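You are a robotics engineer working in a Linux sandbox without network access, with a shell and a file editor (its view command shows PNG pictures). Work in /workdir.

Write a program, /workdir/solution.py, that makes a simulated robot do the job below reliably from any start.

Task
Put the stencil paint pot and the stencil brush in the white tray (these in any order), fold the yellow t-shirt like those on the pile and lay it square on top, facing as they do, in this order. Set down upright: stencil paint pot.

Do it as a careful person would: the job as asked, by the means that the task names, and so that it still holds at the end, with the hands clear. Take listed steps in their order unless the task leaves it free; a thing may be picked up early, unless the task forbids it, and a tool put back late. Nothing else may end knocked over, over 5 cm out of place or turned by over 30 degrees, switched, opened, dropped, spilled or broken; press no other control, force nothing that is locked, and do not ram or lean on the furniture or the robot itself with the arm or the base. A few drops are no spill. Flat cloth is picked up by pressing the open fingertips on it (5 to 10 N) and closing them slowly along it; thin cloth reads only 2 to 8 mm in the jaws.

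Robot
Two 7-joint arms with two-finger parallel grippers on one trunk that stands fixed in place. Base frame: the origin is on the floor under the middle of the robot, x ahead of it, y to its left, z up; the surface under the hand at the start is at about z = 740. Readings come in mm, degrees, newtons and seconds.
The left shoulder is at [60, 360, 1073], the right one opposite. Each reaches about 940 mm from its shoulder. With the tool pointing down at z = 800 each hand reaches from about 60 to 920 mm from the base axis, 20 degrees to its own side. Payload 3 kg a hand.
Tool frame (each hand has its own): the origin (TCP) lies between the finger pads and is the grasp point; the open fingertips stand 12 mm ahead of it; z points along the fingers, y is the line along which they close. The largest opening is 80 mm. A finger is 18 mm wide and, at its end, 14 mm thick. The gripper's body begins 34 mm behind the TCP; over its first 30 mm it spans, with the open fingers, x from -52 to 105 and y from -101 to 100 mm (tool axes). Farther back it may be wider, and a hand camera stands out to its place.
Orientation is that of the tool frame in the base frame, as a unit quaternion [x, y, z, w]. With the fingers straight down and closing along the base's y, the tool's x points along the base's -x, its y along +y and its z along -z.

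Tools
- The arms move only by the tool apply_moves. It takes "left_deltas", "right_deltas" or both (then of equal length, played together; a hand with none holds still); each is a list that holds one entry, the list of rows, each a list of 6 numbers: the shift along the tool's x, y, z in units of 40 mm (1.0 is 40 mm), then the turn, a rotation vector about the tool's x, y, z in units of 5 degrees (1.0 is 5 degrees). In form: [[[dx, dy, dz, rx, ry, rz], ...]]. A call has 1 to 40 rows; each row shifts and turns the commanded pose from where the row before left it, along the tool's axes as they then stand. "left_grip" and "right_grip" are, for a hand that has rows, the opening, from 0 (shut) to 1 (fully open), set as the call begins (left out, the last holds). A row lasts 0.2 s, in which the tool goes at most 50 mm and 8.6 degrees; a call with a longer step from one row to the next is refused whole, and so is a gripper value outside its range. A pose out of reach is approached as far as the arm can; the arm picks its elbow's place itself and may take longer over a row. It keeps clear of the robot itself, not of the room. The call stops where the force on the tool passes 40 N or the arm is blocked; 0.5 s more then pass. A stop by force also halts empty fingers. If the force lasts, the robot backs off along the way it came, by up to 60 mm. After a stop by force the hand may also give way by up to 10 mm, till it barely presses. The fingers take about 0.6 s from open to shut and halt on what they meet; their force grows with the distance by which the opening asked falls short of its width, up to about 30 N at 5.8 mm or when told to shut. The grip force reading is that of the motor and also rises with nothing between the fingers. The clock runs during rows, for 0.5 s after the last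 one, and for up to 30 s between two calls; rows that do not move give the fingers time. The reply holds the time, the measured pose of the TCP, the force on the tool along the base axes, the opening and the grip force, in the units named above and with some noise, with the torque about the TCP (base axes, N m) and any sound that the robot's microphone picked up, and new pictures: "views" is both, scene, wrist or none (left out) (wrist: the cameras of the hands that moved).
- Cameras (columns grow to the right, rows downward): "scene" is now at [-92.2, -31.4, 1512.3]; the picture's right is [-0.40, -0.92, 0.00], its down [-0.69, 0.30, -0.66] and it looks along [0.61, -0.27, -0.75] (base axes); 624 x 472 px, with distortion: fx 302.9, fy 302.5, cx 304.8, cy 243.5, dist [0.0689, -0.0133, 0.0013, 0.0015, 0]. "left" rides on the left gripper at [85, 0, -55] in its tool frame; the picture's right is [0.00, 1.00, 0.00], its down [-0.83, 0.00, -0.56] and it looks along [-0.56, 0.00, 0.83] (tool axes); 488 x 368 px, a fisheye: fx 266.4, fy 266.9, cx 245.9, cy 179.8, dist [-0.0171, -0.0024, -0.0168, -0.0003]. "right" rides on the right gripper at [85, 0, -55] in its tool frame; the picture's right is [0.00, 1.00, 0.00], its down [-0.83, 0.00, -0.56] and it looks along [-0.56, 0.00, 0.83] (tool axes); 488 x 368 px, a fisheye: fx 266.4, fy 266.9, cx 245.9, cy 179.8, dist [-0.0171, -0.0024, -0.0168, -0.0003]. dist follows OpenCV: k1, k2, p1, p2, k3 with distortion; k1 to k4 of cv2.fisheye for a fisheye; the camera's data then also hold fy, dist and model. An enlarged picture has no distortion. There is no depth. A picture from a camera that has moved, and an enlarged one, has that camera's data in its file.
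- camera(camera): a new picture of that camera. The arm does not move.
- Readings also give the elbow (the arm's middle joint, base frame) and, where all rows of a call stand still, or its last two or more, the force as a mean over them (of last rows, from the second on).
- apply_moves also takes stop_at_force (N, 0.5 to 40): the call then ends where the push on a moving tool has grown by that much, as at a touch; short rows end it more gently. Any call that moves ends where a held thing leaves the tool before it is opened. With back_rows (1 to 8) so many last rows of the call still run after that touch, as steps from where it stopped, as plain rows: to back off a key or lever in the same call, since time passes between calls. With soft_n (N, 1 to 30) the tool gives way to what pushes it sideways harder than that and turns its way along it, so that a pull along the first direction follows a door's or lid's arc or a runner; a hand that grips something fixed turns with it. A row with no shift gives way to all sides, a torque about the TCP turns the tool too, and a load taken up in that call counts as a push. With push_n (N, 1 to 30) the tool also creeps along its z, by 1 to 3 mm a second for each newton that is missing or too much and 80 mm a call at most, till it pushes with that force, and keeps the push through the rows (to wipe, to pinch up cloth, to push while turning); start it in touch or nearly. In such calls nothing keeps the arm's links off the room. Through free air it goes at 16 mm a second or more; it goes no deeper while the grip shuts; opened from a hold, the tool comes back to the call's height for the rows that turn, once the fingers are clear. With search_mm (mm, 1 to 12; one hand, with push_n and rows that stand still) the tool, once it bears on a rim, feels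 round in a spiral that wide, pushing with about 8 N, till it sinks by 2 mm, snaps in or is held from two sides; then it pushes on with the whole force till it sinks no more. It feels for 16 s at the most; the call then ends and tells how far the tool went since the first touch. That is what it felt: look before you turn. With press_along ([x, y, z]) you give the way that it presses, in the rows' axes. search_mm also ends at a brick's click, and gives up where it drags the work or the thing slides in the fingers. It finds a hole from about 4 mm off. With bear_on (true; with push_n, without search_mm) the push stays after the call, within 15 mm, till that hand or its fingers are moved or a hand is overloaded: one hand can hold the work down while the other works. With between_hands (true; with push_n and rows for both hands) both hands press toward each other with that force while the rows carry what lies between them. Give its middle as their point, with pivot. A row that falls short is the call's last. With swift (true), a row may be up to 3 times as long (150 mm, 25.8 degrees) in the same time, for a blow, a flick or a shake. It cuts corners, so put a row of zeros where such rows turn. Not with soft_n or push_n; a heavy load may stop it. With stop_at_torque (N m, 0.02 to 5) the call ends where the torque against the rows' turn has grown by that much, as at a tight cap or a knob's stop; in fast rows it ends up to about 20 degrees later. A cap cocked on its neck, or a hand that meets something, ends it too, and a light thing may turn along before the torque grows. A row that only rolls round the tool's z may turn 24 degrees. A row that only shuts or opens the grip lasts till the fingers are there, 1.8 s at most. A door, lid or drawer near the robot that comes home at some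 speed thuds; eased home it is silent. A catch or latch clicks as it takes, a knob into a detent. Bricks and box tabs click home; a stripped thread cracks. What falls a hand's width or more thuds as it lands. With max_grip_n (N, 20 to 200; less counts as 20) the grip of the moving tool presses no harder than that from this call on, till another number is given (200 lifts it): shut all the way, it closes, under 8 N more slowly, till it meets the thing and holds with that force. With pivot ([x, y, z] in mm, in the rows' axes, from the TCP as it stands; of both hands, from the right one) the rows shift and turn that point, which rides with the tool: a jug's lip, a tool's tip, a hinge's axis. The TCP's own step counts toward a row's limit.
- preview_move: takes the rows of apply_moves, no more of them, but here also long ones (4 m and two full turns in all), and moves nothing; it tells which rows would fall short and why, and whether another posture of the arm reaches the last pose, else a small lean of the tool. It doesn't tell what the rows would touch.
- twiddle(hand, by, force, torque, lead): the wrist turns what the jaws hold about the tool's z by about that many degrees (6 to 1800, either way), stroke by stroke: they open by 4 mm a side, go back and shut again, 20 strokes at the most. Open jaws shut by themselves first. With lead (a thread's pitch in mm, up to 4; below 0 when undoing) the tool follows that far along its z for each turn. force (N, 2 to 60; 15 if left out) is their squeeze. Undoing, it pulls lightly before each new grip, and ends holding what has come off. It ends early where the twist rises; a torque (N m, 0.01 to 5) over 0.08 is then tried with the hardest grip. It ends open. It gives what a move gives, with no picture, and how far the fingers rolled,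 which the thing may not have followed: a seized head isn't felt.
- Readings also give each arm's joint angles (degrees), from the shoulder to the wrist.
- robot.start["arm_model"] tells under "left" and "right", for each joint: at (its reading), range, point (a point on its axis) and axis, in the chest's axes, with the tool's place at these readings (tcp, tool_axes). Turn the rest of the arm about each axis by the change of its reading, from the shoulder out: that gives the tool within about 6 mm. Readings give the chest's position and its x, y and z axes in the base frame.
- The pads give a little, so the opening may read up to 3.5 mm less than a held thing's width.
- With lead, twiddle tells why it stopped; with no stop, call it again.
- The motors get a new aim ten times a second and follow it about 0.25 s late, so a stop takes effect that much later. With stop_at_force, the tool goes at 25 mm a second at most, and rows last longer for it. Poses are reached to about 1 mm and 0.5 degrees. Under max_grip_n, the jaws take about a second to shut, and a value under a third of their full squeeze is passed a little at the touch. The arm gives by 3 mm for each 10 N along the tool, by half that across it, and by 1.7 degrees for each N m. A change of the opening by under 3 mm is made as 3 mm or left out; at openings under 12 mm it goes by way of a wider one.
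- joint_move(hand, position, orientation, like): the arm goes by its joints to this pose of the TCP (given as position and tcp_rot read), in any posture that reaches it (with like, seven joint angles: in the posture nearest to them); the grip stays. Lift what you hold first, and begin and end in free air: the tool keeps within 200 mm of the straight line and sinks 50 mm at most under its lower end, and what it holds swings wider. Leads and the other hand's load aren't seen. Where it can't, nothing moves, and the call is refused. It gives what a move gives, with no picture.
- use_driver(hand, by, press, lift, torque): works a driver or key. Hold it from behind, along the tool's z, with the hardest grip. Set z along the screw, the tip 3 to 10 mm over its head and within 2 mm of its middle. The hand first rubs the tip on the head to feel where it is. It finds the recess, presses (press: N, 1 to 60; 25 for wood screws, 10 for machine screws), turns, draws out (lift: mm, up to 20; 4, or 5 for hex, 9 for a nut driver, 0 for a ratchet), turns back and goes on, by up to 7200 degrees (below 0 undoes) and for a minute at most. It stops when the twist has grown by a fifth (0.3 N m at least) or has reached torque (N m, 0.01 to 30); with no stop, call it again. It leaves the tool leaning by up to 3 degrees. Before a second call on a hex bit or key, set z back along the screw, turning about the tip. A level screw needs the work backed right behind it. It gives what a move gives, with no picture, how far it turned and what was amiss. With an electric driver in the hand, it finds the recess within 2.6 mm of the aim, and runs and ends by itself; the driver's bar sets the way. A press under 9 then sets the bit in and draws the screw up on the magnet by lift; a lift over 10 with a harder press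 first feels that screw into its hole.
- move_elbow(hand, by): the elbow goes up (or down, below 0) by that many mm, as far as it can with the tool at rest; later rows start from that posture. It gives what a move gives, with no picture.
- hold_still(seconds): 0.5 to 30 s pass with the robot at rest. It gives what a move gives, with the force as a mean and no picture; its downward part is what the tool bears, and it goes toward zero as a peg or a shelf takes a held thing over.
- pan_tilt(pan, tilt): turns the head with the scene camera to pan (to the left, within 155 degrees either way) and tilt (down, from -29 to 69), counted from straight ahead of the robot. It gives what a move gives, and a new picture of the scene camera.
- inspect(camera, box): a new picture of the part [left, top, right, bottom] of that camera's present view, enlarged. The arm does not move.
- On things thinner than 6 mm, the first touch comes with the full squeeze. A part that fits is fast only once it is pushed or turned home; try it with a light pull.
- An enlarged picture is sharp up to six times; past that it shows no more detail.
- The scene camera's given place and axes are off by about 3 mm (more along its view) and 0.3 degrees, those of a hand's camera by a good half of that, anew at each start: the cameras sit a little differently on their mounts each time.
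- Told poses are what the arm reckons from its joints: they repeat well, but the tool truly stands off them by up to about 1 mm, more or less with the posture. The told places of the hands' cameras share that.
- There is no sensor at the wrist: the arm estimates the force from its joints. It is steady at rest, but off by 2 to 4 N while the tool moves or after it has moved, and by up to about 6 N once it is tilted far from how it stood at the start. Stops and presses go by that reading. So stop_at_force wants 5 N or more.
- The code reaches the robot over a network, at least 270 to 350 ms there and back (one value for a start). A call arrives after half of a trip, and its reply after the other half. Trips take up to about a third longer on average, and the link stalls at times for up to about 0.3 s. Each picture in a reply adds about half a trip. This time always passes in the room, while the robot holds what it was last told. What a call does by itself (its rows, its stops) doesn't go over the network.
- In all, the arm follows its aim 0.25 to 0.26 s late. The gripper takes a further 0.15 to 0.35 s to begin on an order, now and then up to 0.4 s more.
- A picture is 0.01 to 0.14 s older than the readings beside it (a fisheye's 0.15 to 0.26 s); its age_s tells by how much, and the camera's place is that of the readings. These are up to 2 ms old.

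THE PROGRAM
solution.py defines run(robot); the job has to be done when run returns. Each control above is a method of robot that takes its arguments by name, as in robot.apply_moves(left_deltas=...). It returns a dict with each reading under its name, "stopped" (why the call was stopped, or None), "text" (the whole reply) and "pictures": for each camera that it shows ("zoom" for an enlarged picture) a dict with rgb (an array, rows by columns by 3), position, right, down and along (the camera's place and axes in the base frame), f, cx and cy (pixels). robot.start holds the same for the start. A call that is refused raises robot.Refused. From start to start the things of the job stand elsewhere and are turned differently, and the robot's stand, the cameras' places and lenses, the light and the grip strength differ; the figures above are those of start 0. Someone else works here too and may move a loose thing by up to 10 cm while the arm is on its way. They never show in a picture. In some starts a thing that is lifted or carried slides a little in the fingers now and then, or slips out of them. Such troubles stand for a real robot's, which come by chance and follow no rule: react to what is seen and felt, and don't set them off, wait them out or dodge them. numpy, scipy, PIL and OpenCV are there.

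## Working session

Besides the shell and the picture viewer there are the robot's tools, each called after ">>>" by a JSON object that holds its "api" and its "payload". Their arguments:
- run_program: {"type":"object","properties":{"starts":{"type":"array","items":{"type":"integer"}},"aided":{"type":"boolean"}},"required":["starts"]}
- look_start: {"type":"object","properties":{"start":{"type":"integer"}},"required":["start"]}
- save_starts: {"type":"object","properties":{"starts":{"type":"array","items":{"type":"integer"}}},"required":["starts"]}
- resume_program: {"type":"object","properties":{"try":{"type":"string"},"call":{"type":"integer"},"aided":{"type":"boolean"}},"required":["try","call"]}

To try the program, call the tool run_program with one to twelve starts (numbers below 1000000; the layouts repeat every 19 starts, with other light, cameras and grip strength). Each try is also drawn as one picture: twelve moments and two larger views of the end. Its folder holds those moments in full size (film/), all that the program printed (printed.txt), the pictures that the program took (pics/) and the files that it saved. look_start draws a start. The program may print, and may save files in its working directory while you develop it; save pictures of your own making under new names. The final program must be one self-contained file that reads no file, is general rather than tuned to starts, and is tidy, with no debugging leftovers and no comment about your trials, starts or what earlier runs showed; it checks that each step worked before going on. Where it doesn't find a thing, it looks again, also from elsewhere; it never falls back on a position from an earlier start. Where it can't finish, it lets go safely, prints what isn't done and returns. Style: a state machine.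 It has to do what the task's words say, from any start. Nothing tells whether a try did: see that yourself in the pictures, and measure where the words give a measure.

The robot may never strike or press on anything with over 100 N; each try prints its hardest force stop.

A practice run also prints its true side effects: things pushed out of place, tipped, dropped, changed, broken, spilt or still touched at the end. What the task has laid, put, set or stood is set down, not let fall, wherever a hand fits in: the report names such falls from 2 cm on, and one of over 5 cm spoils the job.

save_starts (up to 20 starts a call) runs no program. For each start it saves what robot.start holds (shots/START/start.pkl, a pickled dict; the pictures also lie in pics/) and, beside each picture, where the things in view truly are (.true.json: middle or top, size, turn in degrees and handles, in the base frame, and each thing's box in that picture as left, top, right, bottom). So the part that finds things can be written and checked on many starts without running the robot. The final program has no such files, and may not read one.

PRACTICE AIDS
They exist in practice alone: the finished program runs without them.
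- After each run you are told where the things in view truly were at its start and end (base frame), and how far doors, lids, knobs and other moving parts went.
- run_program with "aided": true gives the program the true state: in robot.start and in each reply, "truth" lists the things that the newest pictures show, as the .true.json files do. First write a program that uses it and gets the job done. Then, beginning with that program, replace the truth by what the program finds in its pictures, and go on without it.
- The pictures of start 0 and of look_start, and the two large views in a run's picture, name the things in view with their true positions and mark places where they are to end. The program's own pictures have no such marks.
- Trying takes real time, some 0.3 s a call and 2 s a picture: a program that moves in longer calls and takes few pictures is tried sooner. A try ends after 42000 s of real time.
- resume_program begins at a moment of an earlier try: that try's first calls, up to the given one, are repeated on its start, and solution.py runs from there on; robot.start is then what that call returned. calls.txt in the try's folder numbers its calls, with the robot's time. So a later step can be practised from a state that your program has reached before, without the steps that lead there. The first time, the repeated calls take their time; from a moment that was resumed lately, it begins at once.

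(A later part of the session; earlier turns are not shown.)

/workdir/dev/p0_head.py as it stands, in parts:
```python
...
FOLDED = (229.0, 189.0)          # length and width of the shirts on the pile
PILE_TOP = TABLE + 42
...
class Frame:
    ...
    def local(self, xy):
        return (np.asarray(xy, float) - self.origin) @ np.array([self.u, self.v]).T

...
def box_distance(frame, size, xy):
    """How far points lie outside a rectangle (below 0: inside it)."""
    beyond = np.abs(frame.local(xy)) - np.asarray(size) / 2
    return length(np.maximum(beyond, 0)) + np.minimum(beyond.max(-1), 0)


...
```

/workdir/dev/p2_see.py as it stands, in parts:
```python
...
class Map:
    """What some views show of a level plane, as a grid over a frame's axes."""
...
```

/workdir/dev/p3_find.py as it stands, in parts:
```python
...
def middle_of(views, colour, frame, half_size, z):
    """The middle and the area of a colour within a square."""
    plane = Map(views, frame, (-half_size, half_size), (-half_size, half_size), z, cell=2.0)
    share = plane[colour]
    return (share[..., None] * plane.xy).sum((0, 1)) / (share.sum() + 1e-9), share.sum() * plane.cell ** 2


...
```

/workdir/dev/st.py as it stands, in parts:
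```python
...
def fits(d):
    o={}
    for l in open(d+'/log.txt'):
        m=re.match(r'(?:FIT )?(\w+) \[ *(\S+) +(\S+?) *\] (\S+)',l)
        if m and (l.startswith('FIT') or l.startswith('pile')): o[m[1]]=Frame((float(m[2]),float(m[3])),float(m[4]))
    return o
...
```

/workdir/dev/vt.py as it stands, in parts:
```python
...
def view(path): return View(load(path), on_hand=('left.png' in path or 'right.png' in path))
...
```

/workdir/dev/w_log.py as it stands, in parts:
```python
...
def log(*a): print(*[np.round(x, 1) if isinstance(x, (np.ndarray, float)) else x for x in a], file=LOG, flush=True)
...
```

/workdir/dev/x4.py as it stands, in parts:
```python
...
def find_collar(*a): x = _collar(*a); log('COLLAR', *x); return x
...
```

```bash
cd /workdir; ls runs | tail -26 | tr '\n' ' '; echo; for d in runs/028_* runs/029_*; do echo $d $(grep -a '^TRUTH' $d/log.txt | tail -1 | cut -c1-520); done | cut -c1-600 | head -5; cat dev/t43.py; cat dev/st.py
```

```text
027_start167 027_start168 028_start159 028_start168 028_start169 028_start170 028_start171 028_start172 028_start173 028_start174 028_start175 028_start176 028_start177 028_start187 029_start188 029_start189 029_start190 029_start191 029_start192 029_start193 029_start194 029_start195 029_start196 029_start197 029_start198 029_start199 
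runs/028_start159 TRUTH {'name': 'yellow t-shirt', 'centre': [528.0, -647.0, 794.0], 'corners': [[426.0, -566.0, 796.0], [438.0, -744.0, 804.0], [644.0, -721.0, 795.0], [626.0, -551.0, 794.0]], 'top_z': 816.0, 'own_corners': [[625.0, -605.0, 784.0], [628.0, -691.0, 791.0], [542.0, -611.0, 793.0], [573.0, -708.0, 800.0]], 'lies_open': 0.27, 'neck': [640.0, -633.0, 778.0]}
runs/028_start168 TRUTH {'name': 'yellow t-shirt', 'centre': [611.0, -655.0, 795.0], 'corners': [[497.0, -712.0, 809.0], [695.0, -765.0, 786.0], [736.0, -594.0, 793.0], [547.0, -546.0, 790.0]], 'top_z': 822.0, 'own_corners': [[720.0, -630.0, 787.0], [695.0, -714.0, 789.0], [640.0, -620.0, 801.0], [630.0, -723.0, 796.0]], 'lies_open': 0.27, 'neck': [722.0, -682.0, 783.0]}
runs/028_start169 TRUTH {'name': 'yellow t-shirt', 'centre': [676.0, -660.0, 795.0], 'corners': [[556.0, -602.0, 800.0], [627.0, -758.0, 823.0], [800.0, -701.0, 793.0], [751.0, -544.0, 788.0]], 'top_z': 839.0, 'own_corners': [[757.0, -598.0, 787.0], [781.0, -671.0, 788.0], [686.0, -625.0, 789.0], [734.0, -706.0, 802.0]], 'lies_open': 0.27, 'neck': [788.0, -625.0, 783.0]}
runs/028_start170 TRUTH {'name': 'yellow t-shirt', 'centre': [578.0, -522.0, 794.0], 'corners': [[481.0, -607.0, 802.0], [669.0, -619.0, 784.0], [690.0, -439.0, 795.0], [490.0, -431.0, 801.0]], 'top_z': 818.0, 'own_corners': [[682.0, -485.0, 792.0], [676.0, -576.0, 788.0], [592.0, -474.0, 794.0], [612.0, -584.0, 798.0]], 'lies_open': 0.27, 'neck': [690.0, -529.0, 781.0]}
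runs/028_start171 TRUTH {'name': 'yellow t-shirt', 'centre': [566.0, -800.0, 795.0], 'corners': [[458.0, -830.0, 816.0], [633.0, -924.0, 793.0], [696.0, -754.0, 783.0], [518.0, -679.0, 799.0]], 'top_z': 835.0, 'own_corners': [[675.0, -801.0, 793.0], [636.0, -877.0, 790.0], [594.0, -782.0, 799.0], [574.0, -868.0, 803.0]], 'lies_open': 0.27, 'neck': [673.0, -834.0, 783.0]}
# true corners of the laid shirt in the true pile frame (from the logs)
from st import *
import ast,sys
for d in sorted(glob.glob(f'/workdir/runs/{sys.argv[1]}_*')):
    T=[ast.literal_eval(l[6:]) for l in open(d+'/log.txt') if l.startswith('TRUTH {')]; F=fits(d)['pile']; t=T[-1]
    c=F.local(np.array(t['corners'])[:,:2]); c=c[np.argsort(np.arctan2(c[:,1],c[:,0]))]
    print(d[-3:],c.round().astype(int).tolist(),'neck',F.local(t['neck'][:2]).round(),'top',t['top_z'])
from vt import *
import re
def ortho(paths,F,u0,u1,v0,v1,z,res=1.0):
    vs=[view(p) for p in paths]
    U,Vv=np.meshgrid(np.arange(u1,u0,-res),np.arange(v1,v0,-res),indexing='ij'); P=at_height(F(U,Vv),z)
    out=np.zeros(U.shape+(3,),'u1'); best=np.zeros(U.shape)
    for v in vs:
        a,b=v.project(P); w=v.weight(P)*(v.sample('seen',P)>0.5)
        im=cv2.remap(v.picture['rgb'],a.astype('f4'),b.astype('f4'),cv2.INTER_CUBIC); im=np.clip(im*(165/np.percentile(v.picture['rgb'][...,1],90)),0,255).astype('u1')
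        out[w>best]=im[w>best]; best=np.maximum(best,w)
    return out
def fits(d):
    o={}
    for l in open(d+'/log.txt'):
        m=re.match(r'(?:FIT )?(\w+) \[ *(\S+) +(\S+?) *\] (\S+)',l)
        if m and (l.startswith('FIT') or l.startswith('pile')): o[m[1]]=Frame((float(m[2]),float(m[3])),float(m[4]))
    return o
def label(im,t): im=im.copy(); cv2.putText(im,t,(3,14),0,0.5,(255,255,255),1); return im
def outline(im,corners,u1,v1,res=1.0):
    cv2.polylines(im,[np.array([((v1-v)/res,(u1-u)/res) for u,v in corners]).round().astype('i4')],True,(255,0,255),1); return im
```

```bash
cd /workdir/dev
python3 t43.py 028; python3 t43.py 029; grep -a -h "folded" ../runs/028_start159/log.txt | head -3; ls ../runs/028_start159; cat ../shots/*/pics/000_scene.true.json | head -60 | cut -c1-300
```

```text
159 [[-101, -88], [107, -90], [109, 81], [-91, 90]] neck [113.  -3.] top 816.0
168 [[-105, -85], [100, -84], [95, 92], [-100, 88]] neck [105.   3.] top 822.0
169 [[-89, -79], [93, -78], [94, 87], [-109, 91]] neck [105.  -2.] top 839.0
170 [[-101, -92], [87, -99], [104, 82], [-97, 84]] neck [106.  -8.] top 818.0
171 [[-96, -73], [102, -90], [92, 91], [-101, 89]] neck [103.   9.] top 835.0
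172 [[-104, -89], [114, -45], [92, 80], [-106, 90]] neck [100.   5.] top 814.0
173 [[-103, -88], [102, -60], [78, 101], [-108, 88]] neck [100.  16.] top 825.0
174 [[-107, -90], [100, -70], [87, 95], [-113, 87]] neck [103.   6.] top 818.0
175 [[-91, -92], [109, -80], [97, 102], [-100, 87]] neck [105.  18.] top 814.0
176 [[-104, -89], [94, -81], [96, 93], [-102, 94]] neck [110.   5.] top 820.0
177 [[-109, -81], [88, -105], [91, 93], [-88, 91]] neck [106. -20.] top 818.0
187 [[-98, -84], [104, -86], [99, 91], [-95, 90]] neck [109.   3.] top 823.0
188 [[-112, -76], [108, -90], [101, 89], [-110, 86]] neck [113.  -1.] top 813.0
189 [[-118, -77], [100, -84], [93, 85], [-104, 93]] neck [104.  -4.] top 813.0
190 [[-111, -91], [89, -82], [67, 96], [-114, 93]] neck [93. -3.] top 816.0
191 [[-109, -90], [95, -82], [90, 97], [-111, 90]] neck [109.  11.] top 814.0
192 [[-107, -86], [105, -85], [110, 89], [-102, 90]] neck [114.   0.] top 814.0
193 [[-114, -103], [73, -80], [39, 106], [-146, 66]] neck [ 64. -33.] top 816.0
194 [[-105, -87], [96, -94], [104, 93], [-98, 87]] neck [117.   5.] top 812.0
195 [[-109, -112], [60, -116], [61, 89], [-123, 67]] neck [ 88. -45.] top 823.0
196 [[-96, -89], [116, -52], [95, 102], [-114, 91]] neck [116.  20.] top 812.0
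197 [[-99, -92], [118, -86], [115, 94], [-79, 82]] neck [118.  10.] top 816.0
198 [[-106, -91], [126, -50], [99, 91], [-107, 90]] neck [113.   3.] top 814.0
199 [[-99, -86], [107, -56], [85, 105], [-115, 91]] neck [109.  19.] top 811.0
calls.txt
film
film.png
log.txt
pics
printed.txt
solution.py
{"time_s": 0.0, "things": [{"name": "stencil paint pot", "centre": [577.0, 27.0, 766.0], "size": [42.0, 42.0, 52.0], "yaw": 112.0, "tilt": 0, "foot_top_z": [740.0, 792.0], "box": [191, 251, 209, 272]}, {"name": "white tray inside", "top": [755.0, 33.0, 744.0], "size": [136.0, 116.0], "yaw": -117.0},
```

```bash
cd /workdir; for d in runs/028_* runs/029_*; do echo ${d#runs/} $(grep -a '^SLID' $d/log.txt | cut -d' ' -f2 | tr '\n' ' ') '|' $(grep -a '^STEER' $d/log.txt | cut -c6-) '|' $(grep -a '^COLLAR' $d/log.txt | tail -1); done; grep -a -A40 'STATE tow' runs/029_start189/log.txt | cut -c1-170 | head -60
```

```text
028_start159 -1.0 0.0 0.0 | turn -8.5 askew 1.6 aside 8.2 high False | COLLAR [117. 6.5] 0.6
028_start168 3.0 4.0 4.0 | turn -11.5 askew 1.6 aside 12.5 high 0 | COLLAR [109.5 18.5] 0.5
028_start169 0.5 2.0 2.0 | turn -13.0 askew 1.6 aside 14.9 high True | COLLAR [99. 5.] 0.7
028_start170 2.0 4.0 5.0 | turn -10.0 askew 1.6 aside 10.3 high 0 | COLLAR [103.5 -1. ] 0.7
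028_start171 -4.0 -3.0 0.0 | turn -13.0 askew 1.9 aside 13.9 high True | COLLAR [103.5 5. ] 0.6
028_start172 0.0 0.0 1.0 | turn -11.5 askew 1.6 aside 12.5 high 0 | COLLAR [99. 9.5] 0.7
028_start173 2.0 3.0 4.0 | turn -4.0 askew 1.6 aside 1.3 high True | COLLAR [93. 20.] 0.6
028_start174 0.0 2.0 1.0 | turn None askew 11.8 aside -29.1 high 0 | COLLAR [100.5 11. ] 0.7
028_start175 -2.0 0.0 1.0 | turn -14.5 askew 1.5 aside 17.3 high True | COLLAR [111. 26.] 0.6
028_start176 2.0 3.0 4.0 | turn -2.5 askew 1.6 aside -1.0 high 0 | COLLAR [102. 14.] 0.6
028_start177 -3.0 -2.0 -2.0 | turn None askew 8.1 aside -19.1 high True | COLLAR [100.5 -13. ] 0.7
028_start187 -5.0 -3.0 -2.0 | turn -8.5 askew 1.6 aside 8.0 high True | COLLAR [103.5 8. ] 0.7
029_start188 -4.0 -3.0 -1.0 | turn -14.5 askew 1.6 aside 17.2 high True | COLLAR [105. -7.] 0.4
029_start189 5.0 18.0 21.5 1.0 | turn -14.5 askew 1.6 aside 17.1 high True | COLLAR [102. -1.] 0.6
029_start190 -4.5 -3.0 -2.0 | turn None askew 1.9 aside -1.1 high False | COLLAR [90. 8.] 0.6
029_start191 -1.0 0.0 1.0 | turn -5.5 askew 1.6 aside 3.5 high False | COLLAR [108. 26.] 0.4
029_start192 -2.0 -1.0 0.0 | turn -7.0 askew 1.6 aside 5.8 high True | COLLAR [114. 8.] 0.5
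029_start193 -1.0 0.0 -1.0 | turn None askew 10.4 aside -25.7 high True | COLLAR [ 60. -46.] 0.5
029_start194 11.0 1.0 1.0 1.0 | turn -17.5 askew 1.5 aside 21.8 high False | COLLAR [112.5 3.5] 0.6
029_start195 -4.5 -2.0 -1.0 | turn -10.0 askew 1.6 aside 10.2 high False | COLLAR [ 67.5 -49. ] 0.6
029_start196 -1.0 0.0 1.0 | turn None askew 8.1 aside -18.9 high True | COLLAR [117. 26.] 0.4
029_start197 -4.0 -3.0 -2.0 | turn -2.5 askew 1.6 aside -0.8 high True | COLLAR [127.5 21.5] 0.4
029_start198 -6.0 -5.0 -4.0 | turn -11.5 askew 1.6 aside 12.6 high False | COLLAR [105. 9.5] 0.6
029_start199 2.0 16.0 1.0 2.0 | turn -8.5 askew 1.5 aside 8.4 high False | COLLAR [111. 17.] 0.6
STATE tow
   82 apply t 214.9 w2925 | r 678 -552 848 -51 11 10 F1.4 gap 3.4 q [ -7  33 -12  34  35] el [-407 1295]  right
NECK 1 hand [ 94.8 -32.5] 848.1 -139.2 centre [153.7  -0.9] neck [258.4  50.8] 742.0 top 856.0
STEER turn -14.5 askew 1.6 aside 17.1 high True
   83 apply t 217.7 w3082 | r 604 -515 861 -78 14 3 F0.0 gap 3.4 q [  4  21 -17  38  20] el [-373 1341]  right
NECK 2 hand [19.7  2.8] 861.0 -166.1 centre [98.6  0.8] neck [205.5   7.4] 742.0 top 868.0
STATE draw_on
   84 apply t 219.4 w3138 | r 564 -507 860 -88 15 0 F-0.4 gap 3.4 q [  7  16 -19  40  13] el [-367 1355]  right
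NECK 3 hand [-20.5   9.8] 859.6 -176.8 centre [62.5  5.9] neck [160.5   8.3] 742.0 top 867.0
SLID 5.0
STATE draw_on
   85 apply t 221.2 w3190 | r 524 -514 841 -90 14 0 F2.3 gap 3.4 q [  4  15 -17  44  11] el [-372 1358]  right
NECK 4 hand [-60.5   2. ] 841.4 -178.7 centre [29.6  0. ] neck [122.7  -2.6] 754.0 top 848.0
SLID 18.0
STATE draw_on
   86 apply t 222.9 w3250 | r 492 -515 856 -91 14 0 F-0.1 gap 3.4 q [  5   9 -19  43  10] el [-376 1373]  right
NECK 5 hand [-74.1   0.2] 855.9 -179.5 centre [ 8.6 -0.9] neck [108.7  -3.4] 762.0 top 863.0
SLID 21.5
STATE draw_on
   87 apply t 224.9 w3306 | r 459 -515 872 -91 15 -0 F-0.8 gap 3.4 q [  8   2 -24  35   8] el [-382 1387]  right
NECK 6 hand [-85.5  -0.6] 872.4 -180.0 centre [-9.8 -2.9] neck [108.3  -6. ] 783.0 top 879.0
SLID 1.0
STATE lay_down
   88 apply t 226.8 w3376 | r 444 -514 812 -91 8 2 F2.0 gap 3.4 q [  4  13 -18  50  10] el [-376 1363] 
   89 apply t 228.4 w3441 | r 444 -514 812 -91 8 2 F2.0 gap 29.6 q [  4  13 -18  50  10] el [-376 1364] 
   90 apply t 231.0 w3479 | r 445 -514 949 -92 0 0 F-0.1 gap 29.6 q [ 10 -13 -32 -11  40] el [-404 1397] 
   91 joint t 233.7 w3482 | r 445 -513 949 -92 0 0 F-0.3 gap 29.6 q [-22 -11   0   0  40] el [-366 1399] 
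pile [ 544.9 -516.3] -1.4
   92 apply t 237.9 w3490 | r 507 -536 1051 27 -0 0 F1.2 gap 29.6 q [-10 -10 -11  -2  57] el [-380 1398]  right
NECK pre_pat hand [-37.  -20.4] 1051.4 -61.5 centre [-15.8  -2.1] neck [106.3  -6. ] 783.0 top 818.0
TRUTH {'name': 'yellow t-shirt', 'centre': [529.0, -518.0, 795.0], 'corners': [[428.0, -589.0, 802.0], [643.0, -604.0, 788.0], [641.0, -435.0, 795.0], [443.0, -423.0, 796
   93 apply t 240.5 w3508 | r 504 -516 808 -1 -0 0 F1.7 gap 80.2 q [-11  18  -8   7  20] el [-403 1348] 
   94 apply t 241.7 w3544 | r 505 -515 866 -1 0 -0 F-1.2 gap 80.2 q [ -9   9 -10   3  28] el [-394 1373] 
   95 apply t 243.3 w3564 | r 468 -540 808 -1 0 -0 F0.1 gap 60.0 q [-13  16  -9   8  18] el [-410 1355] 
   96 apply t 244.5 w3607 | r 470 -540 867 -1 -0 -0 F0.5 gap 60.0 q [-11   6 -12   2  27] el [-399 1380] 
   97 apply t 246.1 w3623 | r 471 -489 809 -1 0 0 F2.0 gap 60.0 q [-9 14 -7  7 17] el [-395 1360] 
   98 apply t 247.6 w3659 | r 470 -490 866 -2 0 -0 F-0.7 gap 60.0 q [ -8   3 -10   1  26] el [-387 1384] 
   99 apply t 249.8 w3663 | r 508 -536 1050 27 -0 0 F1.1 gap 60.0 q [ -8 -10 -13  -3  57] el [-381 1398]  right
NECK pre_wipe hand [-36.1 -20.4] 1050.2 -61.3 centre [-16.8  -2.1] neck [104.2  -4.1] 783.0 top 813.0
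TRUTH {'name': 'yellow t-shirt', 'centre': [528.0, -518.0, 794.0], 'corners': [[425.0, -590.0, 797.0], [643.0, -603.0, 788.0], [640.0, -434.0, 795.0], [443.0, -421.0, 789
   100 apply t 252.3 w3675 | r 520 -515 818 -1 0 0 F1.6 gap 30.0 q [-9 18 -9  8 22] el [-399 1348] 
```

```bash
cd /workdir/dev; cat t34.py vt.py rep.py; cat x3.py | head -40; diff old/p5_028.py p5_job.py; diff old/p4_028.py p4_fold.py
```

```text
from st import *
import ast
ims=[]
for d in sorted(glob.glob('/workdir/runs/021_*'))+sorted(glob.glob('/workdir/runs/025_*'))+[x for r in sys.argv[1:] for x in sorted(glob.glob(f'/workdir/runs/{r}_*'))]:
    F=fits(d).get('pile')
    if F is None: continue
    p=sorted(glob.glob(d+'/pics/*_right.png'))[-1]; v=view(p)
    t=ast.literal_eval([l for l in open(d+'/log.txt') if l.startswith('TRUTH {')][-1][6:])
    t0=time.time(); n,s=find_collar(v,F,PILE_TOP+10)
    fl,area=middle_of([v],'red',F,170,PILE_TOP+18)
    print(d[-3:],n,'%.2f'%s,'truth',F.local(t['neck'][:2]).round(),'flower',F.local(fl).round(),int(area),'%.1fs'%(time.time()-t0))
    im=ortho([p],F,-140,140,-125,125,792,res=1.25); cv2.circle(im,(int((125-n[1])/1.25),int((140-n[0])/1.25)),3,(0,0,255),-1)
    ims.append(label(im,d[-3:]+' %.2f'%s))
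sheet(ims,8,w=200)
import json,glob,sys,time
from PIL import Image
src=''.join(open(f'/workdir/dev/{n}.py').read() for n in ('p0_head','p1_arms','p2_see','p3_find','p4_fold'))
DBG=0
exec(src)
def load(path):
    d=json.load(open(path.replace('.png','.json'))); d['rgb']=np.array(Image.open(path).convert('RGB')); return d
def view(path): return View(load(path), on_hand=('left.png' in path or 'right.png' in path))
def labels(v):
    o=np.zeros(v.clear.shape+(3,),'u1')
    for n,c in (('seen',(90,90,90)),('table',(0,110,110)),('yellow',(255,220,0)),('wood',(170,90,30)),('red',(255,0,0)),('white',(255,255,255))): o[v.masks[n]>0]=c
    return o
def draw(v,pts,z,im=None,c=(255,0,255)):
    im=v.picture['rgb'].copy() if im is None else im
    a,b=v.project(at_height(pts,z) if np.shape(pts)[-1]==2 else pts)
    for x,y in zip(a.ravel(),b.ravel()): cv2.circle(im,(int(round(x)),int(round(y))),1,c,-1)
    return im
def sheet(ims,cols,out='/tmp/m.png',w=488):
    ims=[cv2.resize(i,(w,int(i.shape[0]*w/i.shape[1])),interpolation=cv2.INTER_AREA if i.shape[1]>w else cv2.INTER_CUBIC) for i in ims]; h=max(i.shape[0] for i in ims)
    W=np.zeros((h*((len(ims)+cols-1)//cols),w*cols,3),'u1')
    for k,i in enumerate(ims): W[(k//cols)*h:(k//cols)*h+i.shape[0],(k%cols)*w:(k%cols+1)*w]=i
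    Image.fromarray(W).save(out)
def tframe(t):
    c = np.array(t['own_corners'])[:, :2]; h = (c[0]+c[1])/2
    return Frame(h, bearing(np.array(t['neck'][:2])-h))
def edit(p, *pairs):
    p='/workdir/dev/'+p; s=open(p).read()
    for a,b in zip(pairs[::2],pairs[1::2]):
        assert s.count(a)==1, (s.count(a), a)
        s=s.replace(a,b)
    open(p,'w').write(s)
PROVOKE = START in (159, 168)
HIGH = START % 2 and not PROVOKE
def neck(s, tag):
    t = TRUTH['yellow t-shirt']; p = s.arms.pose('right')
    log('NECK', tag, 'hand', s.pile.local(p[:2]), p[2], wrap(p[3]-90-s.pile.angle+90)-90, 'centre', s.pile.local(t['centre'][:2]), 'neck', s.pile.local(t['neck'][:2]), t['neck'][2], 'top', t['top_z'])
_along = Job.tow_along
def x_along(s, frames):
    v = _along(s, frames); s.nn = getattr(s, 'nn', 0)+1; neck(s, s.nn); return v
Job.tow_along = x_along
_height = Job.tow_height
def x_height(s, f):
    z = _height(s, f); to_end = length(f.origin - s.pile(TOW_END, 0))
    if HIGH: z += np.interp(to_end, [0, 30, 70, 110, 170], [0, 7, 24, 17, 0])
    return max(z, TABLE+70) if PROVOKE else z
Job.tow_height = x_height
_steer = steer
def steer(arms, way, pile, turn):
    w = _steer(arms, way, pile, turn); log('STEER turn', turn, 'askew', wrap(way[-1].angle - pile.angle + 180), 'aside', (w[2].origin-way[2].origin) @ pile.v, 'high', HIGH); return w
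_slide = pile_slide
def pile_slide(v, p): x = _slide(v, p); log('SLID', x); return x
_collar = find_collar
def find_collar(*a): x = _collar(*a); log('COLLAR', *x); return x
def HOOK(s, name, nxt):
    if name == 'turn_over': neck(s, 'roll')
    if name == 'lay_down': log('pile', fr(s.pile))
    if name == 'check_pile': neck(s, 'end')
    return nxt
293,294c293
<             passed = np.argmin([sum(length(self.arms.pose(h)[:3] - p[:3]) for h, p in w.items()) for w in waypoints])
<             waypoints = waypoints[min(passed + 1, len(waypoints) - 1):]
---
>             waypoints = self.arms.ahead(waypoints)
431c430
<         end, leans = SHIRT_LENGTH - 33, (11, -9)
---
>         end, leans = SHIRT_LENGTH - 49, (11, -9)
136c136
< TOW_END = -96.0                  # where the hand lets go, from the middle of the pile
---
> TOW_END = -101.0                 # where the hand lets go, from the middle of the pile
```

```bash
cd /workdir/dev; cat > t47.py <<'E'
# collar detector on the after-lay pictures of 021, 027-029
from st import *
import ast
for r in ('021','027','028','029'):
  for d in sorted(glob.glob(f'/workdir/runs/{r}_*')):
    F=fits(d).get('pile')
    if F is None: continue
    P=sorted(glob.glob(d+'/pics/*_right.png')); k=int(d.split('start')[-1])
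    T=[ast.literal_eval(l[6:]) for l in open(d+'/log.txt') if l.startswith('TRUTH {')]
    for i in ([-1] if r!='029' else [-3,-2] if k%2 else [-3]):
        v=view(P[i]); n,s=find_collar(v,F,PILE_TOP+10); fl,area=middle_of([v],'red',F,170,PILE_TOP+18)
        plane = Map([v], F, (-220, 220), (-200, 200), PILE_TOP + 5)
        oh = plane['cloth'][box_distance(F, FOLDED, plane.xy) > 25].sum() * plane.cell ** 2
        print(r,k,i,n,'%.2f'%s,'truth',F.local(T[i]['neck'][:2]).round(),'flower',F.local(fl).round(),int(area),int(oh))
E
python3 t47.py
```

```text
021 133 -1 [90.  21.5] 0.67 truth [98. 16.] flower [-64.  16.] 4335 0
021 134 -1 [99.  8.] 0.60 truth [103.  -1.] flower [-55.  14.] 4490 0
021 135 -1 [102.   21.5] 0.74 truth [110.  13.] flower [-53.  10.] 4042 0
021 136 -1 [102.  -7.] 0.49 truth [104.  -1.] flower [-54.  -1.] 4183 0
021 137 -1 [111. -31.] 0.56 truth [111. -32.] flower [-46.  -1.] 4657 0
021 138 -1 [ 94.5 -38.5] 0.73 truth [ 95. -46.] flower [-56.  -8.] 3915 0
021 139 -1 [108.  26.] 0.54 truth [110.  21.] flower [-47.  20.] 4376 0
021 140 -1 [112.5   8. ] 0.60 truth [107.  -2.] flower [-47.  14.] 4240 0
021 141 -1 [114.   12.5] 0.61 truth [113.   5.] flower [-45.  15.] 4655 0
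021 142 -1 [106.5  -8.5] 0.59 truth [100.   2.] flower [-51.   1.] 4144 0
021 143 -1 [105.    0.5] 0.57 truth [97. -1.] flower [-51.  -1.] 4291 0
021 144 -1 [114. -22.] 0.45 truth [ 93. -12.] flower [-50.  -1.] 3396 0
027 157 -1 [100.5  -1. ] 0.62 truth [105. -16.] flower [-56.   6.] 4372 0
027 158 -1 [100.5   0.5] 0.53 truth [105.  -8.] flower [-56.  -7.] 4310 0
027 159 -1 [118.5   8. ] 0.59 truth [109.   1.] flower [-46.   9.] 5093 0
027 160 -1 [ 99.  -35.5] 0.64 truth [101. -32.] flower [-57. -11.] 4453 0
027 161 -1 [ 91.5 -29.5] 0.55 truth [ 85. -28.] flower [-62.  -5.] 3984 0
027 162 -1 [111.   -2.5] 0.64 truth [112. -10.] flower [-45.   7.] 4424 0
027 163 -1 [100.5 -29.5] 0.52 truth [ 99. -26.] flower [-58.  -5.] 4359 0
027 164 -1 [102.    0.5] 0.61 truth [107.  -9.] flower [-55.   3.] 4244 0
027 165 -1 [ 93. -52.] 0.64 truth [101. -52.] flower [-56. -17.] 4440 419
027 166 -1 [103.5 -40. ] 0.65 truth [104. -41.] flower [-54. -11.] 4540 0
027 167 -1 [ 99. -40.] 0.71 truth [100. -52.] flower [-50.  -2.] 4192 629
027 168 -1 [ 94.5 -34. ] 0.39 truth [ 97. -20.] flower [-78.  -4.] 6530 5691
028 159 -1 [117.    6.5] 0.59 truth [113.  -3.] flower [-41.  12.] 4423 0
028 168 -1 [106.5  12.5] 0.54 truth [105.   3.] flower [-53.   7.] 4502 0
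028 169 -1 [99.  5.] 0.69 truth [105.  -2.] flower [-53.  12.] 4134 0
028 170 -1 [103.5  -1. ] 0.68 truth [106.  -8.] flower [-53.   6.] 4388 0
028 171 -1 [103.5   5. ] 0.62 truth [103.   9.] flower [-54.   4.] 3897 0
028 172 -1 [99.   9.5] 0.68 truth [100.   5.] flower [-57.  13.] 4406 0
028 173 -1 [93. 20.] 0.60 truth [100.  16.] flower [-60.  12.] 4218 0
028 174 -1 [100.5  11. ] 0.66 truth [103.   6.] flower [-55.   8.] 4370 0
028 175 -1 [111.  26.] 0.62 truth [105.  18.] flower [-51.  10.] 4353 0
028 176 -1 [102.  14.] 0.56 truth [110.   5.] flower [-53.  16.] 4303 0
028 177 -1 [100.5 -13. ] 0.67 truth [106. -20.] flower [-53.   5.] 4488 0
028 187 -1 [103.5   8. ] 0.70 truth [109.   3.] flower [-53.   3.] 4224 0
029 188 -3 [108.  -1.] 0.41 truth [115.   4.] flower [-48.   4.] 4267 0
029 189 -3 [103.5  -2.5] 0.62 truth [106.  -6.] flower [-53.   6.] 4494 0
029 189 -2 [103.5  -1. ] 0.58 truth [104.  -4.] flower [-54.   6.] 4430 0
029 190 -3 [ 96. -10.] 0.59 truth [94. -3.] flower [-60.   4.] 3895 0
029 191 -3 [109.5  11. ] 0.41 truth [109.  11.] flower [-51.  13.] 4487 0
029 191 -2 [108.  26.] 0.41 truth [109.  11.] flower [-51.  12.] 4429 0
029 192 -3 [114.    6.5] 0.50 truth [115.  -1.] flower [-43.  11.] 4546 0
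029 193 -3 [84.  24.5] 0.67 truth [90. 14.] flower [-68.  11.] 3979 0
029 193 -2 [82.5 24.5] 0.71 truth [90. 14.] flower [-72.   8.] 4092 20
029 194 -3 [114.   5.] 0.59 truth [117.   4.] flower [-45.  11.] 4519 0
029 195 -3 [108.    0.5] 0.50 truth [111.  -4.] flower [-49.  11.] 4253 0
029 195 -2 [105.    6.5] 0.47 truth [111.  -4.] flower [-51.  11.] 4237 0
029 196 -3 [117.  26.] 0.45 truth [116.  20.] flower [-38.  20.] 4378 0
029 197 -3 [126.    6.5] 0.43 truth [118.  10.] flower [-35.  11.] 4794 0
029 197 -2 [126.   21.5] 0.45 truth [118.  10.] flower [-36.  11.] 4708 0
029 198 -3 [109.5   2. ] 0.54 truth [115.   3.] flower [-51.  12.] 4598 0
029 199 -3 [112.5  14. ] 0.58 truth [109.  19.] flower [-51.  15.] 4638 0
029 199 -2 [109.5  18.5] 0.56 truth [109.  19.] flower [-51.  14.] 4550 0
```

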